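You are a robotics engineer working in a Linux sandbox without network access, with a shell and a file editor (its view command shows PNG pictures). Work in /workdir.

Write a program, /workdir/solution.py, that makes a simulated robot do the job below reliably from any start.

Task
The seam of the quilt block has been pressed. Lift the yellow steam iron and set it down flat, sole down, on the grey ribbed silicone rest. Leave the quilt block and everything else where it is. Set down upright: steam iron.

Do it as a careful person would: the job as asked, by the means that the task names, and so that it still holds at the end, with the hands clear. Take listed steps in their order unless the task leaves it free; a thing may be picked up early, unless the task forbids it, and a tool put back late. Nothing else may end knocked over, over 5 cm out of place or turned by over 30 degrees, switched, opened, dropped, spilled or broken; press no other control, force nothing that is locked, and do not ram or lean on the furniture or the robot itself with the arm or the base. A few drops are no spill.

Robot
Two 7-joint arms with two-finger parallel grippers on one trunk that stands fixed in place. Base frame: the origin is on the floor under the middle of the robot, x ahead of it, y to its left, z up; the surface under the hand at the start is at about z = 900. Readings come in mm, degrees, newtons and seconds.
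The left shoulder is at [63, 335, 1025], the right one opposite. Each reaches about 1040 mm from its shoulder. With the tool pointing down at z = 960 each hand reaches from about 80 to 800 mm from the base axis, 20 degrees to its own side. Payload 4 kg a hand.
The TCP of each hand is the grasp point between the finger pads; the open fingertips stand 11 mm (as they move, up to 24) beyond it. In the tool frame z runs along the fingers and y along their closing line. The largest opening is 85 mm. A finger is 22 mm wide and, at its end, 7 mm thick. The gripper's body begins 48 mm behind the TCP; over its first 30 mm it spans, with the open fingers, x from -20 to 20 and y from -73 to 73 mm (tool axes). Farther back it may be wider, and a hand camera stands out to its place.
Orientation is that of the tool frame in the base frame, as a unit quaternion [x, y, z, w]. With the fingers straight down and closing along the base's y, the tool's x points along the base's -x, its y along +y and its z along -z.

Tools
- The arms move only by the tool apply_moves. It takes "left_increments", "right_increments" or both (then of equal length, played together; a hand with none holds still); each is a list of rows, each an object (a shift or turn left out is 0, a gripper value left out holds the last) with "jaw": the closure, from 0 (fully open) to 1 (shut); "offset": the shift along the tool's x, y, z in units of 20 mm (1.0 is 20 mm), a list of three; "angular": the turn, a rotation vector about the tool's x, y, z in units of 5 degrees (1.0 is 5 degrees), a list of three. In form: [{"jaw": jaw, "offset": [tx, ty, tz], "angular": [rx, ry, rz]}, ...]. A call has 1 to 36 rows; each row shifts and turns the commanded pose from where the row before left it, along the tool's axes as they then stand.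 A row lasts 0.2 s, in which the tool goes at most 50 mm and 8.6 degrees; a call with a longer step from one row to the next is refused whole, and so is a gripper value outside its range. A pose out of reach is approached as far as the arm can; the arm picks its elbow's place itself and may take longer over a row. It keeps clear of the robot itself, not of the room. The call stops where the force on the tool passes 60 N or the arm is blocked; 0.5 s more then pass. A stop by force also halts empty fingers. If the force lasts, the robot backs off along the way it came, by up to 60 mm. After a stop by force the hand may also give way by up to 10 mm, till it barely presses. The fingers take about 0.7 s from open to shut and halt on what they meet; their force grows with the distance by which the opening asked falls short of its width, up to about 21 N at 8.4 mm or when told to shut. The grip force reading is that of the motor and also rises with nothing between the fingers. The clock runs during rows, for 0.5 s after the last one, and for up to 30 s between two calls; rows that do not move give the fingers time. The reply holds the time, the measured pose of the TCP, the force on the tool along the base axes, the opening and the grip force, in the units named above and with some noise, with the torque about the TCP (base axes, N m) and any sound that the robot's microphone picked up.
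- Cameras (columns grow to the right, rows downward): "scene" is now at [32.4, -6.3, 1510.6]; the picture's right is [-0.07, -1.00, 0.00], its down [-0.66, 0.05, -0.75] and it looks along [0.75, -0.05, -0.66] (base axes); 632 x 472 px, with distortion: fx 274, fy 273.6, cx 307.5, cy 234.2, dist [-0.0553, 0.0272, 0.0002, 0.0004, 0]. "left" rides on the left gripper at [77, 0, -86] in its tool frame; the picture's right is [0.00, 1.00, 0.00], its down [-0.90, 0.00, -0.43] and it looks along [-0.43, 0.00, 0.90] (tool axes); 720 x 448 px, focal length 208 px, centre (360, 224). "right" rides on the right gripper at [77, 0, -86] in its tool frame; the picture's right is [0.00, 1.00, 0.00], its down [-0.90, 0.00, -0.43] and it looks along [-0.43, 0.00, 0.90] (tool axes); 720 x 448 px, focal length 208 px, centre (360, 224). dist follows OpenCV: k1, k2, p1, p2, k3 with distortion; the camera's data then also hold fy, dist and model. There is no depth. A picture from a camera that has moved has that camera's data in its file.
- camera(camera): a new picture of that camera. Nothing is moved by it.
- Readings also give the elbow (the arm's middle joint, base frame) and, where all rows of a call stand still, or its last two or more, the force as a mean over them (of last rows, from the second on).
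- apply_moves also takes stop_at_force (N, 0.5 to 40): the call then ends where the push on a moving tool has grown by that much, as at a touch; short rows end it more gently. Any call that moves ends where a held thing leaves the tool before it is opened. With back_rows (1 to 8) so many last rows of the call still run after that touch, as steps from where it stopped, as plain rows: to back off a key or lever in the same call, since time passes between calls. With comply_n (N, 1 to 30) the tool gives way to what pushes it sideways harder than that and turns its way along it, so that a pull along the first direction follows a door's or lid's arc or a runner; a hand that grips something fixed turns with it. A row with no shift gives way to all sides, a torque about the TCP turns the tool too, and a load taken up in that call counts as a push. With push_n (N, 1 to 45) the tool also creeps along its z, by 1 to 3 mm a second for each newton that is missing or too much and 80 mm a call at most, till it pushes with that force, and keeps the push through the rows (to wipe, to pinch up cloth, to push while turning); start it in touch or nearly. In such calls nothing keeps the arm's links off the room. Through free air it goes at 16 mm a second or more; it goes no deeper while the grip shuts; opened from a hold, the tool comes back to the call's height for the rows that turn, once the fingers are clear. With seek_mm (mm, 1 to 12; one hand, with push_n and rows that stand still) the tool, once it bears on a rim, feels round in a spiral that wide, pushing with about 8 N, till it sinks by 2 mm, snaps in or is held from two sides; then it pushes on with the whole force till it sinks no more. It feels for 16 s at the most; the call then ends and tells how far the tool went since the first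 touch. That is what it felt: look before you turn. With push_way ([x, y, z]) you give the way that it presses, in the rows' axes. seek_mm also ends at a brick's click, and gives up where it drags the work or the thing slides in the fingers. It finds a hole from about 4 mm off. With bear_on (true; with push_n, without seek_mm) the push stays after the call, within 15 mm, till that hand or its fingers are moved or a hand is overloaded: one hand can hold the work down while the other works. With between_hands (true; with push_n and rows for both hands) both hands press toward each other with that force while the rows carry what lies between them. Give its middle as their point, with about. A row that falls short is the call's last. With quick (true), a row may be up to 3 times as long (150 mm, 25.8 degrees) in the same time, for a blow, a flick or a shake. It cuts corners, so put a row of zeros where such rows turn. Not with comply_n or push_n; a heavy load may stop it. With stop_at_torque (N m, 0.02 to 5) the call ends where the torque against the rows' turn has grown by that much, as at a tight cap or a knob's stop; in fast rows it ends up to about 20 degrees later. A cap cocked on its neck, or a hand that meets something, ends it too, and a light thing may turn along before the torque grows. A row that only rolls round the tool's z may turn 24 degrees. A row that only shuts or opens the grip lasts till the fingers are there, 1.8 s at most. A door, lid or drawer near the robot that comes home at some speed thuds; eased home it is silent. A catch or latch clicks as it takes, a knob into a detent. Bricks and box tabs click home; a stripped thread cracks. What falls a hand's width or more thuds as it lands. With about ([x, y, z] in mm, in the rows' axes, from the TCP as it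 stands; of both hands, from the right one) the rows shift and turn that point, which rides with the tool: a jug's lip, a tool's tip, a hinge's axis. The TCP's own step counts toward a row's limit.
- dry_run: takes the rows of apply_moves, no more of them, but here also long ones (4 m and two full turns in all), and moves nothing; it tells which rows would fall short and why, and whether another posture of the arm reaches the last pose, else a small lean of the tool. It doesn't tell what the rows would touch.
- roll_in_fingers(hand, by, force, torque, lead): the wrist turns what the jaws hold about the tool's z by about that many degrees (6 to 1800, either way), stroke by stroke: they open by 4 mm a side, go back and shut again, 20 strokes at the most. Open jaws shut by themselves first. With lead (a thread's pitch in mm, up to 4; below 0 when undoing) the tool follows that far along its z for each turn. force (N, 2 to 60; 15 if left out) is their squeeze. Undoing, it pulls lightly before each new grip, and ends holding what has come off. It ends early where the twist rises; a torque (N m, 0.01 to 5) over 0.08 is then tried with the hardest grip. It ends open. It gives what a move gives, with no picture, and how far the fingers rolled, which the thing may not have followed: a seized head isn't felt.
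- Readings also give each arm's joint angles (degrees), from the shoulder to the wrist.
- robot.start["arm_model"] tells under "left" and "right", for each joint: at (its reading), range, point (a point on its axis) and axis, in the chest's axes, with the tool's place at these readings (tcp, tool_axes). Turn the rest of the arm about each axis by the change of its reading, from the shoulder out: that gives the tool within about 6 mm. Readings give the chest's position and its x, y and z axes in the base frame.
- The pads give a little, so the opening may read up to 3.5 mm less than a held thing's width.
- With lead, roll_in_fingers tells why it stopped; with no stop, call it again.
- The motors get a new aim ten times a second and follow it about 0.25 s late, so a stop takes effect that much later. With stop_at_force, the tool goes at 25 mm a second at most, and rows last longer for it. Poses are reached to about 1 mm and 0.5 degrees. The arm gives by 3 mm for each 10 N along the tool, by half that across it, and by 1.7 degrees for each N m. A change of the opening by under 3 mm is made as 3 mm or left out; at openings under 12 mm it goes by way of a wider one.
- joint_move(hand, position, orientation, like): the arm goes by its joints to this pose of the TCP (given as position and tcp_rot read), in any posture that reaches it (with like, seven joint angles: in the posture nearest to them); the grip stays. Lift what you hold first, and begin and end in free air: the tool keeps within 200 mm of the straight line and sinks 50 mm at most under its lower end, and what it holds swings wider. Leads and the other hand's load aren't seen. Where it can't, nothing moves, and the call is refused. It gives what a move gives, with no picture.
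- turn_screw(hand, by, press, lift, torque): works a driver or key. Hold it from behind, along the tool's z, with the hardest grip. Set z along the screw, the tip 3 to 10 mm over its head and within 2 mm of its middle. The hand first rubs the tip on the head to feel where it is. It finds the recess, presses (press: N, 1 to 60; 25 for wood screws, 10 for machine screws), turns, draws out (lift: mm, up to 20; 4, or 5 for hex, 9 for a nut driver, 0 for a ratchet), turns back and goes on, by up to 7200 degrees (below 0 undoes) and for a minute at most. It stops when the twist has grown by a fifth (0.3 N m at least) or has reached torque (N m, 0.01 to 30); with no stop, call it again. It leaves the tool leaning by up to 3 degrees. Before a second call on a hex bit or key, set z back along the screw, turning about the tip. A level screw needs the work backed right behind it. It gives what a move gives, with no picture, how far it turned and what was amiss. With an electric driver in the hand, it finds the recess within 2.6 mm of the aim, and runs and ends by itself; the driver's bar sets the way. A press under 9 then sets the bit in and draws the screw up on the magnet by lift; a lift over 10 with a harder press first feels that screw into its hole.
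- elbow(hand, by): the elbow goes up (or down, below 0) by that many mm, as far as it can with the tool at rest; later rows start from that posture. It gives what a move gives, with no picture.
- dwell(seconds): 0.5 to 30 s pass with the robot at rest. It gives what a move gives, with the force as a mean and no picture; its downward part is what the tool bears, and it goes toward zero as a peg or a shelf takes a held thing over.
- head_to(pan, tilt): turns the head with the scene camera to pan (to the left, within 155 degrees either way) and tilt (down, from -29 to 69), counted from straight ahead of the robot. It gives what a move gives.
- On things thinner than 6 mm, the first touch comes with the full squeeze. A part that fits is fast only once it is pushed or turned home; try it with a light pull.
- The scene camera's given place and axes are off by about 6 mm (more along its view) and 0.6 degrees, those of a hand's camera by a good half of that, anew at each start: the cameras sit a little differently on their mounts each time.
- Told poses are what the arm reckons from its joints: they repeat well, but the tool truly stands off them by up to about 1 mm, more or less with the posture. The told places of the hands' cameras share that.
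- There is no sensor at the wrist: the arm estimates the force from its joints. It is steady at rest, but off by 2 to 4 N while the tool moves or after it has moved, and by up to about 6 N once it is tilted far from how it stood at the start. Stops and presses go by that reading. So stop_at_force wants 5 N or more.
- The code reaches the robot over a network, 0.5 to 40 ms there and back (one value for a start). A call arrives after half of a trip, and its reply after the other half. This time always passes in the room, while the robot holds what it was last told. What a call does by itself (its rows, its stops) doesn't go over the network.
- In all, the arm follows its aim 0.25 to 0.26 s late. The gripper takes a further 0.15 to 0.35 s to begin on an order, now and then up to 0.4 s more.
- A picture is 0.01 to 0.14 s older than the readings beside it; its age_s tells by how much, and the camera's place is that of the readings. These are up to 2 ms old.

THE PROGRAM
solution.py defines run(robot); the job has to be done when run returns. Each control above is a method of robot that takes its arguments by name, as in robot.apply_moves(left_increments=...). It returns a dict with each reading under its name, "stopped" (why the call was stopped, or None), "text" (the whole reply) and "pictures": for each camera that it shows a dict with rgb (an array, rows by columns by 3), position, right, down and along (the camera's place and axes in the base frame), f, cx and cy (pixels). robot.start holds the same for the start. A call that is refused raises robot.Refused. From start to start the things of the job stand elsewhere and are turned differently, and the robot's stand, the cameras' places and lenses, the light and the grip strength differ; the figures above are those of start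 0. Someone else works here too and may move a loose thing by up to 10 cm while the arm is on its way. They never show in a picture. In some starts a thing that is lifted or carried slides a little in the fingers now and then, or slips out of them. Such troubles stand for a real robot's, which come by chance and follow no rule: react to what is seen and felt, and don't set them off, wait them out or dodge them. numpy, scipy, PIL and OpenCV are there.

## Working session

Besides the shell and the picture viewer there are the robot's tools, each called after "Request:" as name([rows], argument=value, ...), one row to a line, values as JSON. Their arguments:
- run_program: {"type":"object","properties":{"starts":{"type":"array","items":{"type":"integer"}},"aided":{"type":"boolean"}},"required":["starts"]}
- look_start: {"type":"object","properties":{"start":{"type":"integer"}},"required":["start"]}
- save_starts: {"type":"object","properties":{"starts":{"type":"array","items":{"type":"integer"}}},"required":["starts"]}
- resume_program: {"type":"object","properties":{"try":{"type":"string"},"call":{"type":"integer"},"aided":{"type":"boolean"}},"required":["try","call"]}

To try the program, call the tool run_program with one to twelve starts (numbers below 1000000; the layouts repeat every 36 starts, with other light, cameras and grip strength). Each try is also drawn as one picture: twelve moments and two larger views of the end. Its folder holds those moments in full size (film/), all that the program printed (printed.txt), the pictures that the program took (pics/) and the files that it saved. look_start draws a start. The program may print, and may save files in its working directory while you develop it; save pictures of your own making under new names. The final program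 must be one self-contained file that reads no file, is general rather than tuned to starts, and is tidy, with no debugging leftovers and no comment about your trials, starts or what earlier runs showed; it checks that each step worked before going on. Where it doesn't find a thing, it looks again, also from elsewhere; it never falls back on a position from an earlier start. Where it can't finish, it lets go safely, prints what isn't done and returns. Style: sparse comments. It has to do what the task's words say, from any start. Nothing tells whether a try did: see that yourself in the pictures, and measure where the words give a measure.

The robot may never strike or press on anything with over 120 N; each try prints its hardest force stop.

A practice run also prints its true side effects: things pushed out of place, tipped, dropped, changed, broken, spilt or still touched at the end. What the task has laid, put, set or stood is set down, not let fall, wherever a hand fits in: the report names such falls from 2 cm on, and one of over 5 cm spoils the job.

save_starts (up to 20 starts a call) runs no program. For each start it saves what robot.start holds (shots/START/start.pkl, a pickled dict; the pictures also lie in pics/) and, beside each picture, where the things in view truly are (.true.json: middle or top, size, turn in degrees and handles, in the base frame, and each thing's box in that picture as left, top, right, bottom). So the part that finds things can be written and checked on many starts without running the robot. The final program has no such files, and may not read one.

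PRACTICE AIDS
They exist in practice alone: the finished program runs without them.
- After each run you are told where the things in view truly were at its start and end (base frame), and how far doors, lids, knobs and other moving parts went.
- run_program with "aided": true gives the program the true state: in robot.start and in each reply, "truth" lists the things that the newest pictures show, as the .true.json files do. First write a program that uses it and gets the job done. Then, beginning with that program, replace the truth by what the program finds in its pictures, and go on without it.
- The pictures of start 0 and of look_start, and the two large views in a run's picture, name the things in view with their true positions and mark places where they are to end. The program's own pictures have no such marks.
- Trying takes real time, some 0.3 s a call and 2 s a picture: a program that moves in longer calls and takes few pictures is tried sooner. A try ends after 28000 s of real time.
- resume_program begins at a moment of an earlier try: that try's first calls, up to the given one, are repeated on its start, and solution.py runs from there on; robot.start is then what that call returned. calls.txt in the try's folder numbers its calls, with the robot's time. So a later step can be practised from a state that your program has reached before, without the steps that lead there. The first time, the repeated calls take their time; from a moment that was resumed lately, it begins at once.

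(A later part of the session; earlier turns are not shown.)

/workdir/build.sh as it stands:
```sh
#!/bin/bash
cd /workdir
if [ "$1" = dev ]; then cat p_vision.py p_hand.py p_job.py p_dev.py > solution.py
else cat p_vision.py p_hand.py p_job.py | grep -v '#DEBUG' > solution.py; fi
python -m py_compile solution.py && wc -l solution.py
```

```bash
cd /workdir; cat p_hand.py p_dev.py
```

```text
FINGERS_DOWN = np.diag([1.0, -1, -1])
UPPER_ARM, FOREARM, WRIST_TO_TCP = 420.8, 314.4, 309.5
IRON_WEIGHT = 14.5
CLEAR_Z = TABLE_Z + 250


def tool_axes(pose):
    return turn_of(pose) @ FINGERS_DOWN


def pose_from(position, turn, near_yaw):
    yaw, roll, pitch = Rotation.from_matrix(turn).as_euler('ZXY', degrees=True)
    return np.r_[position, near_yaw + wrap(yaw - near_yaw), -pitch, -roll]


def shifted(pose, shift):
    return np.r_[pose[:3] + shift, pose[3:]]


def backed_off(pose, distance):
    return shifted(pose, -distance * tool_axes(pose)[:, 2])


def in_steps(start, poses, step, turn):
    steps = []
    for pose in poses:
        change = pose - start
        count = int(max(np.linalg.norm(change[:3]) / step, np.abs(change[3:]).sum() / turn) + 0.999)
        steps += [start + change * (i + 1) / count for i in range(count)]
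        start = pose
    return steps


class Hand:
    def __init__(self, robot, readings, side):
        self.robot, self.readings, self.side = robot, readings, side
        self.sign = 1 if side == 'right' else -1
        self.shoulder = np.add(robot.start['arm_model'][side]['point'][1], robot.start['chest position'])
        self.loaded = False
        pose = self.pose()
        self.camera_error = mount_error(Picture(robot.start['pictures'][side]), pose[:3], tool_axes(pose))

    def reading(self, name):
        return self.readings[f'{self.side}_{name}']

    def bearing(self, pose):
        return np.degrees(np.arctan2(pose[1] - self.shoulder[1], pose[0] - self.shoulder[0]))

    def pose(self):
        """The hand's pose, its yaw counted through the wrist's range."""
        position = np.array(self.reading('position'), float)
        turn = Rotation.from_quat(self.reading('tcp_rot')).as_matrix() @ FINGERS_DOWN
        return pose_from(position, turn, self.bearing(position) + self.sign * (self.reading('joint angles')[6] + 5))

    def picture(self):
        picture = Picture(self.robot.camera(camera=self.side)['pictures'][self.side])
        picture.eye += tool_axes(self.pose()) @ self.camera_error
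        return picture

    def strain(self, pose):
        """Wrist distance, wrist bend, and shoulder torque (N m) when holding the iron."""
        fingers = tool_axes(pose)[:, 2]
        wrist = pose[:3] - WRIST_TO_TCP * fingers - self.shoulder
        distance = np.linalg.norm(wrist)
        out = wrist / distance
        across = (UP - out[2] * out) / np.hypot(out[0], out[1])
        along = min((UPPER_ARM ** 2 - FOREARM ** 2 + distance ** 2) / (2 * distance), UPPER_ARM)
        elbow = along * out + np.sqrt(UPPER_ARM ** 2 - along ** 2) * across
        bend = np.degrees(np.arccos(np.clip((wrist - elbow) @ fingers / FOREARM, -1, 1)))
        moment = 9.81 * (1.98 * elbow + 3.04 * wrist + 330 * fingers) + IRON_WEIGHT * (pose[:3] - self.shoulder)
        return distance, bend, np.hypot(moment[0], moment[1]) / 1000

    def reaches(self, pose):
        distance, bend, _ = self.strain(pose)
        return distance < 720 and bend < 112

    def bears(self, pose):
        return self.strain(pose)[2] < 34.5

    def within_reach(self, pose, loaded):
        """The pose, drawn toward the shoulder as far as the arm needs it."""
        for _ in range(100):
            if self.reaches(pose) and (not loaded or self.bears(pose)):
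                break
            pose = shifted(pose, -3 * heading(self.bearing(backed_off(pose, WRIST_TO_TCP))))
        return np.r_[pose[:3], self.bearing(pose) + np.clip(pose[3] - self.bearing(pose), -162, 162), pose[4:]]

    def leaning(self, position, yaw, roll):
        """A hand pose over the handle whose fingers lean away from the shoulder."""
        bearing = self.bearing(position)
        yaw = np.clip(yaw, bearing - 158, bearing + 158)
        return np.r_[position, yaw, np.clip(45 * np.cos(np.radians(yaw - bearing)), -27, 29), roll]

    def relaxed(self, pose):
        """The pose with its fingers down, or leaning outward if it is far from the shoulder."""
        lean = np.clip((np.linalg.norm((pose[:3] - self.shoulder)[:2]) - 480) / 5, 0, 30)
        return np.r_[pose[:4], lean * heading(pose[3] - self.bearing(pose))[:2]]

    def move(self, poses, step=35, turn=8, exact=False, stretch=30, check=None, **options):
        """Go through the poses, so many steps at a time; False if the arm was stopped or fell behind."""
        way = in_steps(self.pose(), poses, step, turn)
        if not exact:
            way = in_steps(self.pose(), [self.within_reach(p, self.loaded) for p in way], 1.3 * step, turn)
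        for first in range(0, len(way), stretch):
            rows, pose = [], self.pose()
            for goal in in_steps(pose, way[first:first + stretch], 45, 8.4):
                axes = tool_axes(pose)
                spin = Rotation.from_matrix(axes.T @ tool_axes(goal)).as_rotvec(degrees=True)
                rows.append({'offset': (axes.T @ (goal - pose)[:3] / 20).tolist(), 'angular': (spin / 5).tolist()})
                pose = goal
            self.play(rows, **options)
            miss = self.pose() - pose
            log_move(self, miss, first + stretch >= len(way)) #DEBUG
            if self.readings['stopped'] or np.linalg.norm(miss[:3]) > 20 or np.abs(miss[3:]).max() > 5:
                return False
            if check:
                check()
        return True

    def play(self, rows, **options):
        self.readings.update(self.robot.apply_moves(**{f'{self.side}_increments': rows}, **options))

    def untwist(self):
        """Bring a shoulder that has wound itself over backward into its usual posture."""
        angles = self.reading('joint angles')
        if angles[1] < -10:
            try:
                self.readings.update(self.robot.joint_move(
                    hand=self.side, position=self.reading('position'), orientation=self.reading('tcp_rot'),
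                    like=[0, 30, 0, 70, 0, 95, angles[6]]))
            except self.robot.Refused:
                log('  UNTWIST REFUSED') #DEBUG
                return
            log('  UNTWIST', np.round(angles), np.round(self.reading('joint angles'))) #DEBUG

    def travel(self, goal):
        """Go to the goal with empty fingers, high and on the robot's side of the table."""
        goal = self.within_reach(goal, False)
        for _ in range(3):
            pose = self.pose()
            gap = np.abs(goal - pose)
            if gap.max() < 12:
                return True
            way = [goal]
            if gap[:3].max() > 90 or gap[3] > 30:
                ends = [np.r_[min(p[0], 540), p[1], max(p[2], CLEAR_Z), p[3:]] for p in (pose, goal)]
                between = [self.relaxed(p) for p in np.linspace(*ends, 2 + int(gap[3] // 40))[1:-1]]
                way = [np.r_[pose[:2], max(pose[2], CLEAR_Z - 30), pose[3:]], ends[0], *between, ends[1], goal]
            if self.move(way):
                return True
        return False

    def approach(self, goal):
        """Travel to a pose from which to grasp, in a posture that leaves the arm free to carry."""
        gap = np.abs(goal - self.pose())
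        if gap[:3].max() < 90 and gap[3] < 30 and self.reading('joint angles')[1] > -10:
            return self.travel(goal)
        if not self.travel(self.relaxed(np.r_[min(goal[0], 540), goal[1], CLEAR_Z + 20, goal[3:]])):
            return False
        self.untwist()
        return self.move([np.r_[goal[:2], max(goal[2], CLEAR_Z - 30), goal[3:]], goal])

    def grip(self):
        self.play([{'jaw': 1}, {}])
        self.loaded = True
        return self.holds()

    def holds(self):
        return self.loaded and 28 < self.reading('grip_width') < 42

    def set_down(self):
        """Lower what the fingers hold until its weight is borne, and let go."""
        if self.holds():
            pose = self.pose()
            self.move([np.r_[pose[:2], TABLE_Z + GRIP[2] - 35, pose[3:]]], step=3, exact=True, stop_at_force=14)
        self.release()

    def release(self):
        self.play([{'jaw': 0}, {}])
        self.loaded = False
        self.move([backed_off(self.pose(), 80)], step=15)


import pickle
np.set_printoptions(suppress=True, linewidth=200)
_T = {}
_LOG = open('log.txt', 'w')
def log(*a):
    print(*a, file=_LOG, flush=True)
def log_move(h, miss, last):
    r = h.readings; bad = np.abs(miss).max() > 6 or r['stopped']
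    if last or bad:
        why = [l for l in r['text'].split('\n') if 'reach' in l]
        log('  move', h.side, r['time'], h.pose().round(0), ('miss ' + str(miss.round(0))) * bool(bad), 'F', h.reading('wrist_force'), 'w', h.reading('grip_width'), 'q', np.round(h.reading('joint angles')[:3]), r['stopped'] or '', *why)
def _true():
    t = _T['steam iron']; c = np.array(t['centre'], float); p = np.r_[c, t['yaw'], 0, 0]
    if t['tilt'] > 0:
        d = np.array(t['handles'][0]) - c; u = heading(p[3])
        p[4] = np.degrees(np.arctan2(-d @ u, d[2])) - 30; p[5] = np.degrees(np.arcsin(d @ [-u[1], u[0], 0] / 58))
    p[:3] = c + turn_of(p) @ (GRIP - [0, 0, 71]); return p
def err(iron, rest):
    o = ''
    if iron is not None and 'steam iron' in _T:
        p = _true(); d = iron - p; d[:3] = turn_of(p).T @ d[:3]; o += f" ironerr {d.round(1)} tilt {_T['steam iron']['tilt']}"
    if rest is not None and 'silicone iron rest' in _T:
        t = _T['silicone iron rest']; o += f" resterr {np.r_[rest[:2] - t['centre'][:2], wrap(rest[2] - t['yaw'] - 90, 180)].round(1)}"
    return o
class _Spy:
    def __init__(s, r): s.r = r; s.n = 0
    def __getattr__(s, n): return getattr(s.r, n)
    def camera(s, camera):
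        r = s.r.camera(camera=camera); s.n += 1
        _T.update({t['name']: t for t in r.get('truth') or []})
        pickle.dump({'pic': r['pictures'][camera], 'truth': list(_T.values())}, open(f'{s.n:02d}_{camera}.pkl', 'wb'))
        log(f'   [{s.n} {camera}]')
        return r
_run = run
def run(robot):
    _run(_Spy(robot))
```

```bash
cd /workdir; cat p_vision.py
```

```text
"""Lift the steam iron off the quilt block and set it down flat on its silicone rest.

Lengths are mm, angles degrees. A pose is (x, y, z, yaw, pitch, roll); that of the iron is
taken at the middle of its handle, so a hand with the iron's pose grips it from straight above.
"""
import cv2
import numpy as np
from scipy.optimize import least_squares
from scipy.spatial.transform import Rotation

TABLE_Z = 900.0
REST_Z = TABLE_Z + 6
REST_HALF = np.array([150.0, 72.5])

# The iron in its own axes (to the nose, to the left, up from the sole).
GRIP = np.array([-19.0, 0, 126])
MIDDLE = np.array([12.0, 0, 0])

# Left halves of its convex parts, each with how yellow it looks.
YELLOW, BEIGE, WHITE = 255, 76, 0
BODY = [
    (YELLOW, [(147, 0, 13), (127, 17, 14), (95, 34, 14), (56, 47, 14), (10, 56, 13), (-52, 59, 13),
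              (-109, 50, 14), (-142, 39, 12), (-147, 0, 19), (-145, 28, 59), (-148, 0, 65),
              (-61, 0, 78), (46, 0, 80), (108, 12, 68), (-51, 51, 53), (39, 44, 45)]),
    (BEIGE, [(-79, 54, 46), (-30, 54, 42), (29, 50, 41), (71, 38, 44), (42, 10, 76), (-51, 8, 77),
             (-10, 43, 57)])]
POST_AND_DIAL = [
    (YELLOW, [(-140, 29, 54), (-104, 35, 62), (-97, 21, 128), (-108, 21, 142), (-142, 22, 135),
              (-149, 7, 132)]),
    (WHITE, [(-146, 0, 144), (-139, 16, 145), (-124, 20, 149), (-110, 16, 151), (-106, 0, 153),
             (-105, 10, 144), (-123, 20, 141), (-140, 10, 141)])]
HANDLE = [
    (YELLOW, [(-102, 12, 117), (-102, 16, 132), (-40, 15, 126), (45, 12, 116), (45, 13, 128),
              (-40, 6, 137)]),
    (YELLOW, [(14, 17, 128), (47, 22, 128), (69, 16, 115), (82, 19, 65), (61, 16, 77), (40, 18, 112)]),
    (BEIGE, [(-88, 14, 137), (-88, 5, 140), (-30, 11, 135), (-30, 3, 138), (16, 13, 134), (14, 6, 136)]),
    (WHITE, [(50, 16, 133), (60, 16, 126)]),
    (WHITE, [(20, 16, 142), (25, 20, 142), (37, 16, 139), (21, 19, 133), (36, 18, 134)])]
FILLER_LID = [
    (WHITE, [(77, 0, 113), (78, 17, 111), (92, 24, 109), (110, 16, 104), (113, 0, 102), (113, 7, 74),
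             (98, 21, 78), (78, 14, 76)])]
HEEL_LABELS = [(WHITE, [(-149, 17, 66), (-149, 17, 88)]), (WHITE, [(-149, 15, 118), (-149, 15, 132)])]

# The outline of an open finger pad as the hand's camera sees it (tool axes).
PAD_EDGE = [(11, 48, 7.1), (11, 41.1, 7.1), (-11, 43, 11.1), (-11, 42.8, -20)]

MIRROR = np.array([1, -1, 1])
UP = np.array([0.0, 0, 1])


def heading(angle):
    return np.array([np.cos(np.radians(angle)), np.sin(np.radians(angle)), 0.0])


def wrap(angle, period=360):
    return (angle + period / 2) % period - period / 2


def turn_of(pose):
    return Rotation.from_euler('ZXY', [pose[3], -pose[5], -pose[4]], degrees=True).as_matrix()


def point_of(iron, point):
    return iron[:3] + turn_of(iron) @ (point - GRIP)


def plane_grid(xs, ys, z):
    x, y = np.meshgrid(xs, ys)
    return np.dstack([x, y, np.full(x.shape, z)])


class Picture:
    """A white-balanced picture that is read at points of the room."""

    def __init__(self, data):
        self.data = data
        self.eye = np.array(data['position'], float)
        self.error = (8.0, 8.0) if 'dist' in data else (2.5, 2.5)
        rgb = cv2.GaussianBlur(data['rgb'].astype(np.float32), (0, 0), 0.6)
        some = rgb.reshape(-1, 3)[::7]
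        top = some.max(1)
        pale = (top < 250) & (some.min(1) > 0.7 * top)
        pale &= top >= np.median(top[pale])
        cast = np.median(some[pale] / some[pale].mean(1, keepdims=True), 0)
        red, green, blue = (rgb / cast).astype(np.float32).transpose(2, 0, 1)
        white = np.float32(np.percentile(green, 85))
        self.warmth = (red - blue) / (red + 8)
        hue = (green - blue) / np.maximum(red - blue, 1)
        warmth, ochre = (cv2.GaussianBlur(layer, (0, 0), 1.2) for layer in (self.warmth, self.warmth * hue))
        wood = ((warmth > 0.25) & (warmth < 0.44) & (ochre < 0.555 * warmth)).astype(np.uint8)
        wood = cv2.dilate(cv2.medianBlur(wood, 5), np.ones((3, 3)))
        self.yellow = np.clip((self.warmth - 0.1) / 0.35, 0, 1) * np.clip((hue - 0.44) / 0.08, 0, 1)
        self.light = green / white
        self.black = np.clip((0.58 - np.maximum(red, green) / white) / 0.2, 0, 1)
        self.unhidden = ((cv2.erode(red, np.ones((3, 3))) > 0.27 * white) & (wood == 0)).astype(np.float32)

    def read(self, layer, points):
        d = self.data
        ray = points - self.eye
        depth = np.maximum(ray @ d['along'], 1e-3)
        x, y = np.clip(ray @ d['right'] / depth, -3, 3), np.clip(ray @ d['down'] / depth, -3, 3)
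        k1, k2, p1, p2, k3 = d.get('dist', [0] * 5)
        r = x * x + y * y
        gain = 1 + k1 * r + k2 * r ** 2 + k3 * r ** 3
        column = d['f'] * (x * gain + 2 * p1 * x * y + p2 * (r + 2 * x * x)) + d['cx'] - 0.5
        row = d.get('fy', d['f']) * (y * gain + p1 * (r + 2 * y * y) + 2 * p2 * x * y) + d['cy'] - 0.5
        return cv2.remap(layer, column.astype(np.float32), row.astype(np.float32), cv2.INTER_LINEAR)


def mount_error(picture, tcp, axes):
    """How far a hand's camera sits off its told place (tool axes), judged by its open finger pads."""
    edge = np.vstack([np.linspace(*PAD_EDGE[i:i + 2], count + 2)[1:-1] for i, count in enumerate((6, 10, 14))])
    points = np.array([edge, edge * MIRROR])
    error = np.zeros(3)
    for blur in (5, 2.5, 1.2):
        blurred = cv2.GaussianBlur(picture.black, (0, 0), blur)

        def off_edge(shift):
            return picture.read(blurred, tcp + (points - shift) @ axes.T).ravel() - 0.5

        def slopes(shift):
            return np.transpose([off_edge(shift + d) - off_edge(shift - d) for d in np.eye(3) / 2])

        fit = least_squares(off_edge, error, slopes, loss='soft_l1', f_scale=0.1)
        error = fit.x
    log('   mount', error.round(1), np.median(np.abs(fit.fun)).round(2)) #DEBUG
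    return error if np.median(np.abs(fit.fun)) < 0.2 and np.linalg.norm(error) < 20 else np.zeros(3)


class IronView:
    """The part of a picture round a pose of the iron, to be compared with a painting of it."""
    SIZE = 220

    def __init__(self, picture, iron):
        self.eye = picture.eye
        sight = point_of(iron, 70 * UP) - self.eye
        distance = np.linalg.norm(sight)
        right = np.cross(picture.data['down'], sight)
        self.axes = np.array([v / np.linalg.norm(v) for v in (right, np.cross(sight, right), sight)])
        self.focal = np.sqrt(max(distance ** 2 - 1e4, 1e4)) / 2
        ticks = (np.arange(self.SIZE) - (self.SIZE - 1) / 2) / self.focal
        points = self.eye + 100 * plane_grid(ticks, ticks, 1.0) @ self.axes
        self.yellow = picture.read(picture.yellow, points)
        self.unhidden = picture.read(picture.unhidden, points)

    def paint(self, iron):
        turn = turn_of(iron)
        eye = turn.T @ (self.eye - iron[:3]) + GRIP
        far_side = MIRROR ** int(eye[1] > 0)
        parts = [(tint, half * side) for side in (far_side, far_side * MIRROR) for tint, half in BODY]
        for group in sorted((POST_AND_DIAL + HEEL_LABELS * int(eye[0] < -170), HANDLE, FILLER_LID),
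                            key=lambda group: -abs(np.mean(group[0][1], 0)[0] - eye[0])):
            parts += [(tint, np.vstack([half, half * MIRROR])) for tint, half in group]
        canvas = np.zeros((2 * self.SIZE, 2 * self.SIZE), np.uint8)
        for tint, corners in parts:
            seen = (corners - eye) @ (self.axes @ turn).T
            pixels = seen[:, :2] / np.maximum(seen[:, 2:], 5) * 2 * self.focal + self.SIZE - 0.5
            cv2.fillConvexPoly(canvas, cv2.convexHull((pixels * 16).astype(np.int32)), tint, cv2.LINE_AA, 4)
        return cv2.resize(canvas, (self.SIZE, self.SIZE), interpolation=cv2.INTER_AREA) / np.float32(255)

    def misfit(self, iron, blur):
        stride = int(blur)
        difference = (self.paint(iron) - self.yellow) * self.unhidden
        return cv2.GaussianBlur(difference, (0, 0), blur)[::stride, ::stride].ravel()

    def fit(self, guess, doubt, blurs):
        iron, prior = guess.copy(), 1 / np.array(doubt, float) ** 2
        for blur in blurs:
            steps = blur * np.array([0.5, 0.5, 0.5, 0.3, 0.3, 0.5])
            for _ in range(7):
                misfit = self.misfit(iron, blur)
                slopes = np.array([(self.misfit(iron + d, blur) - self.misfit(iron - d, blur)) / (2 * d.sum())
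                                   for d in np.diag(steps)])
                weighted = slopes * int(blur) ** 2 / (1 + (misfit / 0.3) ** 2)
                change = np.linalg.solve(weighted @ slopes.T + np.diag(prior),
                                         weighted @ misfit + prior * (iron - guess))
                iron -= change
                if np.abs(change / steps).max() < 0.15:
                    break
        return iron

    def likeness(self, iron):
        painted = self.paint(iron)
        judged = (cv2.dilate(painted, np.ones((13, 13))) > 0.1) & (self.unhidden > 0.5)
        if painted[judged].sum() < 0.25 * painted.sum() or self.yellow[judged].std() < 0.05:
            return 0.0
        return np.corrcoef(painted[judged], self.yellow[judged])[0, 1]


def track_iron(picture, guess, likeness=0.68, doubt=(10, 10, 10, 5, 5, 3)):
    """The iron's pose if the picture shows it near the guess, else None."""
    iron = IronView(picture, guess).fit(guess, doubt, (6, 3))
    view = IronView(picture, iron)
    iron = view.fit(iron, doubt, (1.5,))
    return iron if view.likeness(iron) > likeness else None


def search_iron(picture):
    """The iron's pose, wherever it stands on the table, else None."""
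    grid = plane_grid(np.arange(150, 1150, 5.0), np.arange(-700, 700, 5.0), TABLE_Z + 80)
    yellow = picture.read(picture.yellow * picture.unhidden, grid)
    blobs = cv2.GaussianBlur(yellow, (0, 0), 14) - cv2.GaussianBlur(yellow, (0, 0), 35)
    for _ in range(4):
        row, column = np.unravel_index(blobs.argmax(), blobs.shape)
        cv2.circle(blobs, (int(column), int(row)), 30, -1, -1)
        guesses = [np.r_[grid[row, column] + 60 * UP, yaw, 0, 0] for yaw in range(-150, 210, 30)]
        view = IronView(picture, guesses[0])
        fits = [view.fit(guess, (20, 20, 3, 10, 0.5, 0.5), (10, 5)) for guess in guesses]
        iron = track_iron(picture, max(fits, key=view.likeness), 0.8)
        if iron is not None:
            return iron
    return None


def mat_and_table(picture, points):
    """How much the points look like the dark grey mat, and like the bare table."""
    light, grey = picture.read(picture.light, points), np.abs(picture.read(picture.warmth, points)) < 0.13
    light = light / max(np.percentile(light, 85), 0.3)
    return grey * (light > 0.24) * np.clip((0.76 - light) / 0.1, 0, 1), grey * np.clip((light - 0.7) / 0.1, 0, 1)


def search_rest(picture, centre, radius):
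    """The likeliest (x, y, yaw) of a dark mat with bare table round it."""
    ticks = np.arange(-radius - 190, radius + 191, 5.0)
    grid = plane_grid(centre[0] + ticks, centre[1] + ticks, REST_Z)
    mat, table = np.float32(mat_and_table(picture, grid))
    local = plane_grid(np.arange(-190, 191, 5.0), np.arange(-190, 191, 5.0), 0.0)
    best, rest = -np.inf, None
    for yaw in range(-180, 0, 3):
        out = np.maximum(np.abs(local @ heading(yaw)) - REST_HALF[0], np.abs(local @ heading(yaw + 90)) - REST_HALF[1])
        rim = np.where(np.abs(out) < 20, -np.sign(out), 0).astype(np.float32)
        score = (cv2.matchTemplate(mat, rim + np.float32(0.2) * (out < 0) - (out > 0) * np.abs(rim), cv2.TM_CCORR)
                 - cv2.matchTemplate(table, (out < 0) + np.float32(0.3) * rim, cv2.TM_CCORR))
        row, column = np.unravel_index(score.argmax(), score.shape)
        if score[row, column] > best:
            best, rest = score[row, column], np.r_[grid[row + 38, column + 38, :2], yaw]
    return rest


def rest_edges(picture, rest):
    """Points (x, y, side) near the outline of the rest where mat meets table."""
    found = []
    for side in range(4):
        normal, tangent = heading(rest[2] + 90 * side), heading(rest[2] + 90 * side + 90)
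        middle = np.r_[rest[:2], REST_Z] + REST_HALF[side % 2] * normal
        if (picture.eye - middle) @ normal > 0:
            middle[2] = TABLE_Z
        span = REST_HALF[1 - side % 2] - 20
        points = middle + plane_grid(np.arange(-24.0, 25), np.arange(-span, span, 5), 0.0) @ [normal, tangent, UP]
        light, warmth = picture.read(picture.light, points), picture.read(picture.warmth, points)
        for line, level, warm in zip(points, light, warmth):
            at = int(np.argmax(level[10:] - level[:-10]))
            inner, outer = level[at], level[at + 10]
            if outer > 0.55 and 0.25 < inner / outer < 0.8 and np.abs(warm[at:at + 11]).max() < 0.15:
                share = np.clip((level[at:at + 11] - inner) / (outer - inner), 0, 1)
                x, y, _ = line[at] + normal * (10.5 - share.sum())
                found.append((x, y, side))
    return np.array(found).reshape(-1, 3)


def fit_rest(pictures, guess, again=True):
    """The rest's pose near the guess, and how many edge points bear it out on each side."""
    edges = [rest_edges(picture, guess) for picture in pictures]
    owner = np.concatenate([np.full(len(points), i) for i, points in enumerate(edges)])
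    points, sides = np.vstack(edges)[:, :2], np.vstack(edges)[:, 2].astype(int)
    doubts = np.array([(*picture.error, 0.008) for picture in pictures])
    sights = np.array([guess[:2] - picture.eye[:2] for picture in pictures])
    sights = (sights / np.linalg.norm(sights, axis=1, keepdims=True))[owner]

    def gaps(values):
        # Each camera may see the table a little shifted, along and across its sight, and scaled.
        errors = (values[3:].reshape(-1, 3) * doubts)[owner]
        shifts = errors[:, :1] * sights + errors[:, 1:2] * sights[:, ::-1] * [-1, 1]
        normals = np.array([heading(values[2] + 90 * side)[:2] for side in range(4)])[sides]
        outward = ((points - shifts - values[:2]) * normals).sum(1)
        return outward - REST_HALF[sides % 2] * (1 + errors[:, 2])

    fit = np.r_[guess, np.zeros(doubts.size)]
    for width in (10, 6, 4, 3, 2, 2):
        weights = 0.5 / (1 + (gaps(fit) / width) ** 2)
        fit = least_squares(lambda v: np.r_[weights * gaps(v), (v[:3] - guess) / 30, v[3:]], fit).x
    if again:
        return fit_rest(pictures, fit[:3], False)
    log('   fit', np.bincount(sides[np.abs(gaps(fit)) < 3], minlength=4), len(sides), fit[3:].round(1)) #DEBUG
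    return fit[:3], np.bincount(sides[np.abs(gaps(fit)) < 3], minlength=4)


def track_rest(pictures, guess):
    """The rest's (x, y, yaw) if it still lies about where it did, else None."""
    rest, support = fit_rest(pictures, guess)
    near = np.linalg.norm((rest - guess)[:2]) < 25 and abs(rest[2] - guess[2]) < 5
    return rest if near and support[::2].sum() >= 8 and support[1::2].sum() >= 24 else None


def lies_at(pictures, rest):
    """Whether what shows of the rest's edges beside the iron bears out that it still lies there."""
    seen, support = fit_rest(pictures, rest)
    along, across = (abs((seen - rest)[:2] @ heading(rest[2] + turn)[:2]) for turn in (0, 90))
    log('  lies', round(along), round(across), err(None, rest)) #DEBUG
    return support[1::2].sum() >= 20 and along < 20 and across < 12 and abs(seen[2] - rest[2]) < 4


def find_rest(pictures, centre, radius):
    """The rest's (x, y, yaw), its yaw pointing to the robot's right, else None."""
    for picture in pictures:
        rest, support = fit_rest(pictures, search_rest(picture, centre, radius))
        # A long side shows no edge where it is hidden or lies over the table's rim.
        if support[::2].sum() >= 10 and np.sort(support)[1] >= 10 and support.sum() >= 55:
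            return rest
    return None
```

```bash
cd /workdir; ./build.sh dev
```

```text
854 solution.py
```

Request:
run_program(starts=[36,44,61,62,71,4], aided=true)

```text
start 36: the program ran to its end; ended at 112 s after 83 calls; force stops 0; side effects: none; picture: runs/023_start36/film.png
truly, at the start (base frame, mm): steam iron middle [891.0, -90.0, 997.0], turned 52.0 degrees; silicone iron rest middle [493.0, 36.0, 903.0], turned -173.0 degrees; iron heat dial middle [814.0, -187.0, 1073.0], turned to 0.0 degrees (shut 0.0, open 210.0); iron cord middle [669.0, 215.0, 921.0]; checked fabric strip middle [733.0, -332.0, 903.0], its own corners [[688.0, -301.0, 903.0], [688.0, -339.0, 903.0], [779.0, -360.0, 903.0], [778.0, -323.0, 903.0]], 100% lying open; flowered fabric strip middle [735.0, -337.0, 904.0], its own corners [[689.0, -307.0, 904.0], [690.0, -344.0, 904.0], [780.0, -365.0, 903.0], [779.0, -328.0, 903.0]], 100% lying open; dotted fabric strip middle [736.0, -340.0, 906.0], its own corners [[687.0, -316.0, 906.0], [693.0, -352.0, 903.0], [785.0, -363.0, 904.0], [779.0, -326.0, 903.0]], 100% lying open; pale dotted fabric strip middle [733.0, -417.0, 903.0], its own corners [[680.0, -383.0, 903.0], [678.0, -420.0, 903.0], [787.0, -448.0, 903.0], [788.0, -411.0, 903.0]], 100% lying open; pale flowered fabric strip middle [735.0, -421.0, 904.0], its own corners [[678.0, -394.0, 904.0], [681.0, -431.0, 903.0], [792.0, -445.0, 903.0], [789.0, -408.0, 903.0]], 100% lying open
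truly, at the end (base frame, mm): steam iron middle [491.0, 49.0, 977.0], turned -83.0 degrees; silicone iron rest middle [493.0, 36.0, 903.0], turned -173.0 degrees; iron heat dial middle [476.0, 172.0, 1053.0], turned to 0.0 degrees (shut 0.0, open 210.0); iron filler lid middle [503.0, -42.0, 1012.0], turned to -0.0 degrees (shut 0.0, open 88.0); iron cord middle [580.0, 435.0, 918.0]; checked fabric strip middle [733.0, -332.0, 903.0], its own corners [[688.0, -301.0, 903.0], [688.0, -339.0, 903.0], [779.0, -360.0, 903.0], [778.0, -323.0, 903.0]], 100% lying open; iron steam button middle [505.0, 24.0, 1042.0], slid to -0.0 (shut 0.0, open 4.0); flowered fabric strip middle [735.0, -337.0, 904.0], its own corners [[689.0, -307.0, 904.0], [690.0, -344.0, 904.0], [780.0, -365.0, 903.0], [779.0, -328.0, 903.0]], 100% lying open; dotted fabric strip middle [736.0, -340.0, 906.0], its own corners [[687.0, -316.0, 906.0], [693.0, -352.0, 903.0], [785.0, -363.0, 904.0], [779.0, -326.0, 903.0]], 100% lying open; iron spray button middle [484.0, 21.0, 1042.0], slid to -0.0 (shut 0.0, open 4.0); pale dotted fabric strip middle [733.0, -417.0, 903.0], its own corners [[680.0, -383.0, 903.0], [678.0, -420.0, 903.0], [787.0, -448.0, 903.0], [788.0, -411.0, 903.0]], 100% lying open; pale flowered fabric strip middle [735.0, -421.0, 904.0], its own corners [[678.0, -394.0, 904.0], [681.0, -431.0, 903.0], [792.0, -445.0, 903.0], [789.0, -408.0, 903.0]], 100% lying open; plain fabric strip middle [736.0, -425.0, 905.0], its own corners [[678.0, -401.0, 907.0], [682.0, -436.0, 903.0], [794.0, -448.0, 903.0], [790.0, -411.0, 904.0]], 100% lying open; leaf print cotton middle [816.0, 419.0, 912.0], its own corners [[761.0, 376.0, 903.0], [787.0, 305.0, 905.0], [931.0, 403.0, 908.0], [818.0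, 563.0, 900.0]], 52% lying open; dark striped fabric strip middle [733.0, -501.0, 903.0], its own corners [[666.0, -467.0, 903.0], [665.0, -504.0, 903.0], [800.0, -532.0, 904.0], [801.0, -495.0, 904.0]], 100% lying open; iron plug middle [800.0, 558.0, 955.0], turned 0.0 degrees
truly, parts that move: iron heat dial turns from 0 (shut) to 210 (open) degrees: 0 at the start, 0 to 0 on the way, 0 at the end; thread tension dial turns from -90 (shut) to 90 (open) degrees: -0 at the start, -0 to -0 on the way, -0 at the end; iron steam button slides from 0 (shut) to 4 (open) mm: -0 at the start, -0 to -0 on the way, -0 at the end; iron filler lid turns from 0 (shut) to 88 (open) degrees: -0 at the start, -0 to -0 on the way, -0 at the end; bobbin cover slides from 0 (shut) to 45 (open) mm: 0 at the start, 0 to 0 on the way, 0 at the end; iron spray button slides from 0 (shut) to 4 (open) mm: -0 at the start, -0 to -0 on the way, -0 at the end
The iron stands flat on its rest.

start 44: the program ran to its end; ended at 206 s after 150 calls; force stops 0; side effects: none; picture: runs/023_start44/film.png
truly, at the start (base frame, mm): steam iron middle [891.0, -90.0, 997.0], turned 52.0 degrees; silicone iron rest middle [418.0, 327.0, 903.0], turned 172.0 degrees; glue stick cap middle [690.0, -740.0, 982.0], turned -90.0 degrees; glue stick middle [690.0, -740.0, 942.0], turned -90.0 degrees; seam roller middle [723.0, -671.0, 914.0], turned 2.0 degrees; seam allowance ruler middle [723.0, -595.0, 904.0], turned -4.0 degrees; dark leafy fabric strip middle [734.0, -507.0, 905.0], its own corners [[668.0, -471.0, 904.0], [666.0, -507.0, 903.0], [800.0, -539.0, 903.0], [802.0, -502.0, 905.0]], 100% lying open; dark striped fabric strip middle [733.0, -501.0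, 903.0], its own corners [[666.0, -468.0, 903.0], [665.0, -504.0, 903.0], [800.0, -532.0, 904.0], [801.0, -495.0, 904.0]], 100% lying open; plain fabric strip middle [736.0, -425.0, 905.0], its own corners [[678.0, -401.0, 907.0], [682.0, -436.0, 903.0], [794.0, -448.0, 903.0], [790.0, -411.0, 904.0]], 100% lying open; pale flowered fabric strip middle [735.0, -421.0, 904.0], its own corners [[677.0, -394.0, 904.0], [681.0, -431.0, 903.0], [792.0, -446.0, 903.0], [789.0, -408.0, 903.0]], 100% lying open; seam roller wheel middle [785.0, -669.0, 917.0], turned to 5.5 degrees (shut 0.0, open 360.0); pale dotted fabric strip middle [733.0, -417.0, 903.0], its own corners [[679.0, -383.0, 903.0], [678.0, -420.0, 903.0], [787.0, -449.0, 903.0], [788.0, -411.0, 903.0]], 100% lying open; iron cord middle [669.0, 215.0, 921.0]; thread tension dial middle [857.0, -496.0, 1140.0], turned to -0.0 degrees (shut -90.0, open 90.0); presser foot lever middle [874.0, -549.0, 1097.0], turned to 49.4 degrees (shut 0.0, open 50.0); spare bobbin middle [678.0, -887.0, 912.0], turned -90.0 degrees
truly, at the end (base frame, mm): steam iron middle [418.0, 339.0, 977.0], turned -98.0 degrees; silicone iron rest middle [418.0, 327.0, 903.0], turned 172.0 degrees; iron heat dial middle [434.0, 462.0, 1053.0], turned to 0.0 degrees (shut 0.0, open 210.0); iron spray button middle [404.0, 313.0, 1042.0], slid to -0.0 (shut 0.0, open 4.0); iron steam button middle [425.0, 311.0, 1042.0], slid to -0.0 (shut 0.0, open 4.0); iron filler lid middle [406.0, 248.0, 1012.0], turned to -0.0 degrees (shut 0.0, open 88.0); iron cord middle [603.0, 481.0, 922.0]; iron plug middle [800.0, 558.0, 955.0], turned 0.0 degrees
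truly, parts that move: seam roller wheel turns from 0 (shut) to 360 (open) degrees: 5.5 at the start, 5.5 to 5.5 on the way, 5.5 at the end; thread tension dial turns from -90 (shut) to 90 (open) degrees: -0 at the start, -0 to -0 on the way, -0 at the end; presser foot lever turns from 0 (shut) to 50 (open) degrees: 49.4 at the start, 49.4 to 49.4 on the way, 49.4 at the end; iron heat dial turns from 0 (shut) to 210 (open) degrees: 0 at the start, 0 to 0 on the way, 0 at the end; iron steam button slides from 0 (shut) to 4 (open) mm: -0 at the start, -0 to -0 on the way, -0 at the end; iron spray button slides from 0 (shut) to 4 (open) mm: -0 at the start, -0 to -0 on the way, -0 at the end; iron filler lid turns from 0 (shut) to 88 (open) degrees: -0 at the start, -0 to -0 on the way, -0 at the end; bobbin cover slides from 0 (shut) to 45 (open) mm: 0 at the start, 0 to 0 on the way, 0 at the end
The iron stands flat on its rest.

start 61: the program ran to its end; ended at 148 s after 115 calls; force stops 0; side effects: none; picture: runs/023_start61/film.png
truly, at the start (base frame, mm): steam iron middle [791.0, -90.0, 997.0], turned 52.0 degrees; silicone iron rest middle [347.0, 210.0, 903.0], turned -21.0 degrees; iron cord middle [569.0, 215.0, 921.0]; checked fabric strip middle [633.0, -332.0, 903.0], its own corners [[588.0, -301.0, 903.0], [588.0, -339.0, 903.0], [679.0, -360.0, 903.0], [678.0, -323.0, 903.0]], 100% lying open; flowered fabric strip middle [634.0, -337.0, 904.0], its own corners [[589.0, -307.0, 904.0], [590.0, -344.0, 904.0], [680.0, -365.0, 903.0], [679.0, -328.0, 903.0]], 100% lying open; iron steam button middle [800.0, -62.0, 1063.0], slid to -0.0 (shut 0.0, open 4.0); dotted fabric strip middle [636.0, -340.0, 906.0],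 its own corners [[587.0, -317.0, 906.0], [592.0, -352.0, 903.0], [685.0, -363.0, 904.0], [679.0, -326.0, 903.0]], 100% lying open
truly, at the end (base frame, mm): steam iron middle [345.0, 222.0, 977.0], turned -107.0 degrees; silicone iron rest middle [339.0, 212.0, 903.0], turned -18.0 degrees; iron heat dial middle [381.0, 341.0, 1053.0], turned to 0.0 degrees (shut 0.0, open 210.0); iron filler lid middle [318.0, 135.0, 1012.0], turned to -0.0 degrees (shut 0.0, open 88.0); iron steam button middle [347.0, 193.0, 1042.0], slid to -0.0 (shut 0.0, open 4.0); iron cord middle [492.0, 509.0, 918.0]; iron spray button middle [327.0, 200.0, 1042.0], slid to -0.0 (shut 0.0, open 4.0); iron plug middle [700.0, 558.0, 955.0], turned 0.0 degrees; leaf print cotton middle [716.0, 419.0, 912.0], its own corners [[661.0, 376.0, 903.0], [687.0, 305.0, 905.0], [831.0, 403.0, 908.0], [718.0, 563.0, 900.0]], 52% lying open
truly, parts that move: iron steam button slides from 0 (shut) to 4 (open) mm: -0 at the start, -0 to -0 on the way, -0 at the end; thread tension dial turns from -90 (shut) to 90 (open) degrees: -0 at the start, -0 to -0 on the way, -0 at the end; presser foot lever turns from 0 (shut) to 50 (open) degrees: 49.4 at the start, 49.4 to 49.4 on the way, 49.4 at the end; iron heat dial turns from 0 (shut) to 210 (open) degrees: 0 at the start, 0 to 0 on the way, 0 at the end; iron spray button slides from 0 (shut) to 4 (open) mm: -0 at the start, -0 to -0 on the way, -0 at the end; iron filler lid turns from 0 (shut) to 88 (open) degrees: -0 at the start, -0 to -0 on the way, -0 at the end; bobbin cover slides from 0 (shut) to 45 (open) mm: 0 at the start, 0 to 0 on the way, 0 at the end
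The iron stands flat on its rest.

start 62: the program ran to its end; ended at 143 s after 106 calls; force stops 0; side effects: none; picture: runs/023_start62/film.png
truly, at the start (base frame, mm): steam iron middle [791.0, -40.0, 997.0], turned 52.0 degrees; silicone iron rest middle [376.0, 259.0, 903.0], turned 11.0 degrees; iron cord middle [569.0, 265.0, 921.0]; iron heat dial middle [714.0, -137.0, 1073.0], turned to 0.0 degrees (shut 0.0, open 210.0); checked fabric strip middle [633.0, -282.0, 903.0], its own corners [[588.0, -251.0, 903.0], [588.0, -289.0, 903.0], [679.0, -310.0, 903.0], [678.0, -273.0, 903.0]], 100% lying open; flowered fabric strip middle [634.0, -287.0, 904.0], its own corners [[589.0, -257.0, 904.0], [590.0, -294.0, 904.0], [680.0, -315.0, 903.0], [679.0, -278.0, 903.0]], 100% lying open; dotted fabric strip middle [636.0, -290.0, 906.0], its own corners [[587.0, -267.0, 906.0], [592.0, -302.0, 903.0], [685.0, -313.0, 904.0], [679.0, -276.0, 903.0]], 100% lying open
truly, at the end (base frame, mm): steam iron middle [375.0, 257.0, 977.0], turned -79.0 degrees; silicone iron rest middle [374.0, 260.0, 903.0], turned 11.0 degrees; iron heat dial middle [352.0, 378.0, 1053.0], turned to 0.0 degrees (shut 0.0, open 210.0); iron filler lid middle [393.0, 167.0, 1012.0], turned to -0.0 degrees (shut 0.0, open 88.0); iron cord middle [506.0, 467.0, 922.0]; iron steam button middle [391.0, 232.0, 1042.0], slid to -0.0 (shut 0.0, open 4.0); iron spray button middle [370.0, 228.0, 1042.0], slid to -0.0 (shut 0.0, open 4.0); sewn centre patches middle [783.0, 19.0, 926.0], its own corners [[750.0, 45.0, 926.0], [760.0, -17.0, 926.0], [817.0, -8.0, 926.0], [807.0, 55.0, 926.0]], 100% lying open; iron plug middle [700.0, 608.0, 955.0],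 turned 0.0 degrees; started quilt block middle [802.0, 9.0, 926.0], its own corners [[700.0, 83.0, 926.0], [729.0, -93.0, 926.0], [904.0, -64.0, 930.0], [875.0, 112.0, 926.0]], 100% lying open; sewn leaf patch middle [826.0, 26.0, 926.0], its own corners [[808.0, 55.0, 926.0], [818.0, -8.0, 926.0], [844.0, -4.0, 926.0], [833.0, 59.0, 926.0]], 100% lying open; checked fabric strip middle [633.0, -282.0, 903.0], its own corners [[588.0, -251.0, 903.0], [588.0, -289.0, 903.0], [679.0, -310.0, 903.0], [678.0, -273.0, 903.0]], 100% lying open; leaf print cotton middle [716.0, 469.0, 912.0], its own corners [[661.0, 426.0, 903.0], [687.0, 355.0, 905.0], [831.0, 453.0, 908.0], [718.0, 613.0, 900.0]], 52% lying open; flowered fabric strip middle [634.0, -287.0, 904.0], its own corners [[589.0, -257.0, 904.0], [590.0, -294.0, 904.0], [680.0, -315.0, 903.0], [679.0, -278.0, 903.0]], 100% lying open; dotted fabric strip middle [636.0, -290.0, 906.0], its own corners [[587.0, -267.0, 906.0], [592.0, -302.0, 903.0], [685.0, -313.0, 904.0], [679.0, -276.0, 903.0]], 100% lying open; pressing board middle [834.0, 90.0, 914.0], turned -91.0 degrees
truly, parts that move: iron heat dial turns from 0 (shut) to 210 (open) degrees: 0 at the start, 0 to 0 on the way, 0 at the end; thread tension dial turns from -90 (shut) to 90 (open) degrees: -0 at the start, -0 to -0 on the way, -0 at the end; presser foot lever turns from 0 (shut) to 50 (open) degrees: 49.4 at the start, 49.4 to 49.4 on the way, 49.4 at the end; iron steam button slides from 0 (shut) to 4 (open) mm: -0 at the start, -0 to -0 on the way, -0 at the end; iron spray button slides from 0 (shut) to 4 (open) mm: -0 at the start, -0 to -0 on the way, -0 at the end; iron filler lid turns from 0 (shut) to 88 (open) degrees: -0 at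 the start, -0 to -0 on the way, -0 at the end; bobbin cover slides from 0 (shut) to 45 (open) mm: 0 at the start, 0 to 0 on the way, 0 at the end; needle bar slides from 0 (shut) to 24 (open) mm: 0.1 at the start, 0.1 to 0.1 on the way, 0.1 at the end
The iron stands flat on its rest.

start 71: the program ran to its end; ended at 107 s after 69 calls; force stops 0; side effects: pressing board was pushed out of place; block was pushed out of place; leaf cotton was pushed out of place; picture: runs/023_start71/film.png
truly, at the start (base frame, mm): steam iron middle [891.0, -90.0, 997.0], turned 52.0 degrees; silicone iron rest middle [441.0, 184.0, 903.0], turned 15.0 degrees; iron cord middle [669.0, 215.0, 921.0]
truly, at the end (base frame, mm): steam iron middle [437.0, 181.0, 977.0], turned -75.0 degrees; silicone iron rest middle [441.0, 184.0, 903.0], turned 15.0 degrees; iron heat dial middle [405.0, 301.0, 1053.0], turned to 0.0 degrees (shut 0.0, open 210.0); iron filler lid middle [461.0, 93.0, 1012.0], turned to -0.0 degrees (shut 0.0, open 88.0); iron cord middle [547.0, 521.0, 918.0]; iron steam button middle [454.0, 158.0, 1042.0], slid to -0.0 (shut 0.0, open 4.0); iron spray button middle [434.0, 152.0, 1042.0], slid to -0.0 (shut 0.0, open 4.0); checked fabric strip middle [733.0, -332.0, 903.0], its own corners [[688.0, -301.0, 903.0], [688.0, -339.0, 903.0], [779.0, -360.0, 903.0], [778.0, -323.0, 903.0]], 100% lying open; flowered fabric strip middle [734.0, -337.0, 904.0], its own corners [[689.0, -307.0, 904.0], [690.0, -344.0, 904.0], [780.0, -365.0, 903.0], [779.0, -328.0, 903.0]], 100% lying open; dotted fabric strip middle [736.0, -340.0, 906.0], its own corners [[687.0, -317.0, 906.0], [692.0, -352.0, 903.0], [785.0, -363.0, 904.0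], [779.0, -326.0, 903.0]], 100% lying open; iron plug middle [800.0, 558.0, 955.0], turned 0.0 degrees; sewn centre patches middle [899.0, 157.0, 926.0], its own corners [[881.0, 196.0, 926.0], [862.0, 135.0, 926.0], [918.0, 118.0, 926.0], [937.0, 178.0, 926.0]], 100% lying open; started quilt block middle [912.0, 140.0, 926.0], its own corners [[853.0, 251.0, 926.0], [800.0, 81.0, 926.0], [970.0, 29.0, 930.0], [1023.0, 198.0, 926.0]], 100% lying open
truly, parts that move: thread tension dial turns from -90 (shut) to 90 (open) degrees: -0 at the start, -0 to -0 on the way, -0 at the end; iron heat dial turns from 0 (shut) to 210 (open) degrees: 0 at the start, 0 to 0 on the way, 0 at the end; iron steam button slides from 0 (shut) to 4 (open) mm: -0 at the start, -0 to -0 on the way, -0 at the end; iron spray button slides from 0 (shut) to 4 (open) mm: -0 at the start, -0 to -0 on the way, -0 at the end; iron filler lid turns from 0 (shut) to 88 (open) degrees: -0 at the start, -0 to -0 on the way, -0 at the end; bobbin cover slides from 0 (shut) to 45 (open) mm: 0 at the start, 0 to 0 on the way, 0 at the end; presser foot slides from 0 (shut) to 9 (open) mm: 8.9 at the start, 8.9 to 8.9 on the way, 8.9 at the end
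The iron stands flat on its rest.

start 4: the program ran to its end; ended at 99 s after 56 calls; force stops 0; side effects: none; picture: runs/023_start4/film.png
truly, at the start (base frame, mm): steam iron middle [841.0, -40.0, 997.0], turned 52.0 degrees; silicone iron rest middle [410.0, 30.0, 903.0], turned -8.0 degrees; iron cord middle [619.0, 265.0, 921.0]; iron heat dial middle [764.0, -137.0, 1073.0], turned to 0.0 degrees (shut 0.0, open 210.0); checked fabric strip middle [683.0, -282.0, 903.0], its own corners [[638.0, -251.0, 903.0], [638.0, -289.0, 903.0], [729.0, -310.0, 903.0], [728.0, -273.0, 903.0]], 100% lying open; flowered fabric strip middle [684.0, -287.0, 904.0], its own corners [[639.0, -257.0, 904.0], [640.0, -294.0, 904.0], [730.0, -315.0, 903.0], [729.0, -278.0, 903.0]], 100% lying open; dotted fabric strip middle [686.0, -290.0, 906.0], its own corners [[637.0, -267.0, 906.0], [642.0, -302.0, 903.0], [735.0, -313.0, 904.0], [729.0, -276.0, 903.0]], 100% lying open; pale dotted fabric strip middle [683.0, -367.0, 903.0], its own corners [[629.0, -333.0, 903.0], [628.0, -370.0, 903.0], [737.0, -399.0, 903.0], [738.0, -361.0, 903.0]], 100% lying open; pale flowered fabric strip middle [685.0, -371.0, 904.0], its own corners [[627.0, -344.0, 904.0], [631.0, -381.0, 903.0], [742.0, -396.0, 903.0], [739.0, -358.0, 903.0]], 100% lying open; plain fabric strip middle [686.0, -375.0, 905.0], its own corners [[628.0, -351.0, 907.0], [632.0, -386.0, 903.0], [744.0, -398.0, 903.0], [740.0, -361.0, 904.0]], 100% lying open; iron steam button middle [850.0, -12.0, 1063.0], slid to -0.0 (shut 0.0, open 4.0); dark striped fabric strip middle [683.0, -451.0, 903.0], its own corners [[616.0, -418.0, 903.0], [615.0, -454.0, 903.0], [750.0, -482.0,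 904.0], [751.0, -445.0, 904.0]], 100% lying open; dark leafy fabric strip middle [684.0, -457.0, 905.0], its own corners [[618.0, -421.0, 904.0], [616.0, -457.0, 903.0], [750.0, -488.0, 903.0], [752.0, -452.0, 905.0]], 100% lying open
truly, at the end (base frame, mm): steam iron middle [411.0, 38.0, 977.0], turned -99.0 degrees; silicone iron rest middle [410.0, 30.0, 903.0], turned -8.0 degrees; iron heat dial middle [430.0, 161.0, 1053.0], turned to 0.0 degrees (shut 0.0, open 210.0); iron filler lid middle [397.0, -52.0, 1012.0], turned to -0.0 degrees (shut 0.0, open 88.0); iron cord middle [534.0, 438.0, 919.0]; iron steam button middle [417.0, 10.0, 1042.0], slid to -0.0 (shut 0.0, open 4.0); iron spray button middle [397.0, 13.0, 1042.0], slid to -0.0 (shut 0.0, open 4.0); checked fabric strip middle [683.0, -282.0, 903.0], its own corners [[638.0, -251.0, 903.0], [638.0, -289.0, 903.0], [729.0, -310.0, 903.0], [728.0, -273.0, 903.0]], 100% lying open; dotted fabric strip middle [686.0, -290.0, 906.0], its own corners [[637.0, -267.0, 906.0], [642.0, -302.0, 903.0], [735.0, -313.0, 904.0], [729.0, -276.0, 903.0]], 100% lying open; flowered fabric strip middle [684.0, -287.0, 904.0], its own corners [[639.0, -257.0, 904.0], [640.0, -294.0, 904.0], [730.0, -315.0, 903.0], [729.0, -278.0, 903.0]], 100% lying open; pale dotted fabric strip middle [683.0, -367.0, 903.0], its own corners [[629.0, -333.0, 903.0], [628.0, -370.0, 903.0], [737.0, -399.0, 903.0], [738.0, -361.0, 903.0]], 100% lying open; pale flowered fabric strip middle [685.0, -371.0, 904.0], its own corners [[627.0, -344.0, 904.0], [631.0, -381.0, 903.0], [742.0, -396.0, 903.0], [739.0, -358.0, 903.0]], 100% lying open; plain fabric strip middle [686.0, -375.0, 905.0], its own corners [[628.0, -351.0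, 907.0], [632.0, -386.0, 903.0], [744.0, -398.0, 903.0], [740.0, -361.0, 904.0]], 100% lying open; leaf print cotton middle [766.0, 469.0, 912.0], its own corners [[711.0, 426.0, 903.0], [737.0, 355.0, 905.0], [881.0, 453.0, 908.0], [768.0, 613.0, 900.0]], 52% lying open; dark striped fabric strip middle [683.0, -451.0, 903.0], its own corners [[616.0, -418.0, 903.0], [615.0, -454.0, 903.0], [750.0, -482.0, 904.0], [751.0, -445.0, 904.0]], 100% lying open; dark leafy fabric strip middle [684.0, -457.0, 905.0], its own corners [[618.0, -421.0, 904.0], [616.0, -457.0, 903.0], [750.0, -488.0, 903.0], [752.0, -452.0, 905.0]], 100% lying open
truly, parts that move: iron heat dial turns from 0 (shut) to 210 (open) degrees: 0 at the start, 0 to 0 on the way, 0 at the end; iron steam button slides from 0 (shut) to 4 (open) mm: -0 at the start, -0 to -0 on the way, -0 at the end; presser foot lever turns from 0 (shut) to 50 (open) degrees: 49.4 at the start, 49.4 to 49.4 on the way, 49.4 at the end; thread tension dial turns from -90 (shut) to 90 (open) degrees: -0 at the start, -0 to -0 on the way, -0 at the end; iron spray button slides from 0 (shut) to 4 (open) mm: -0 at the start, -0 to -0 on the way, -0 at the end; iron filler lid turns from 0 (shut) to 88 (open) degrees: -0 at the start, -0 to -0 on the way, -0 at the end; bobbin cover slides from 0 (shut) to 45 (open) mm: 0 at the start, 0 to 0 on the way, 0 at the end
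The iron stands flat on its rest.
```

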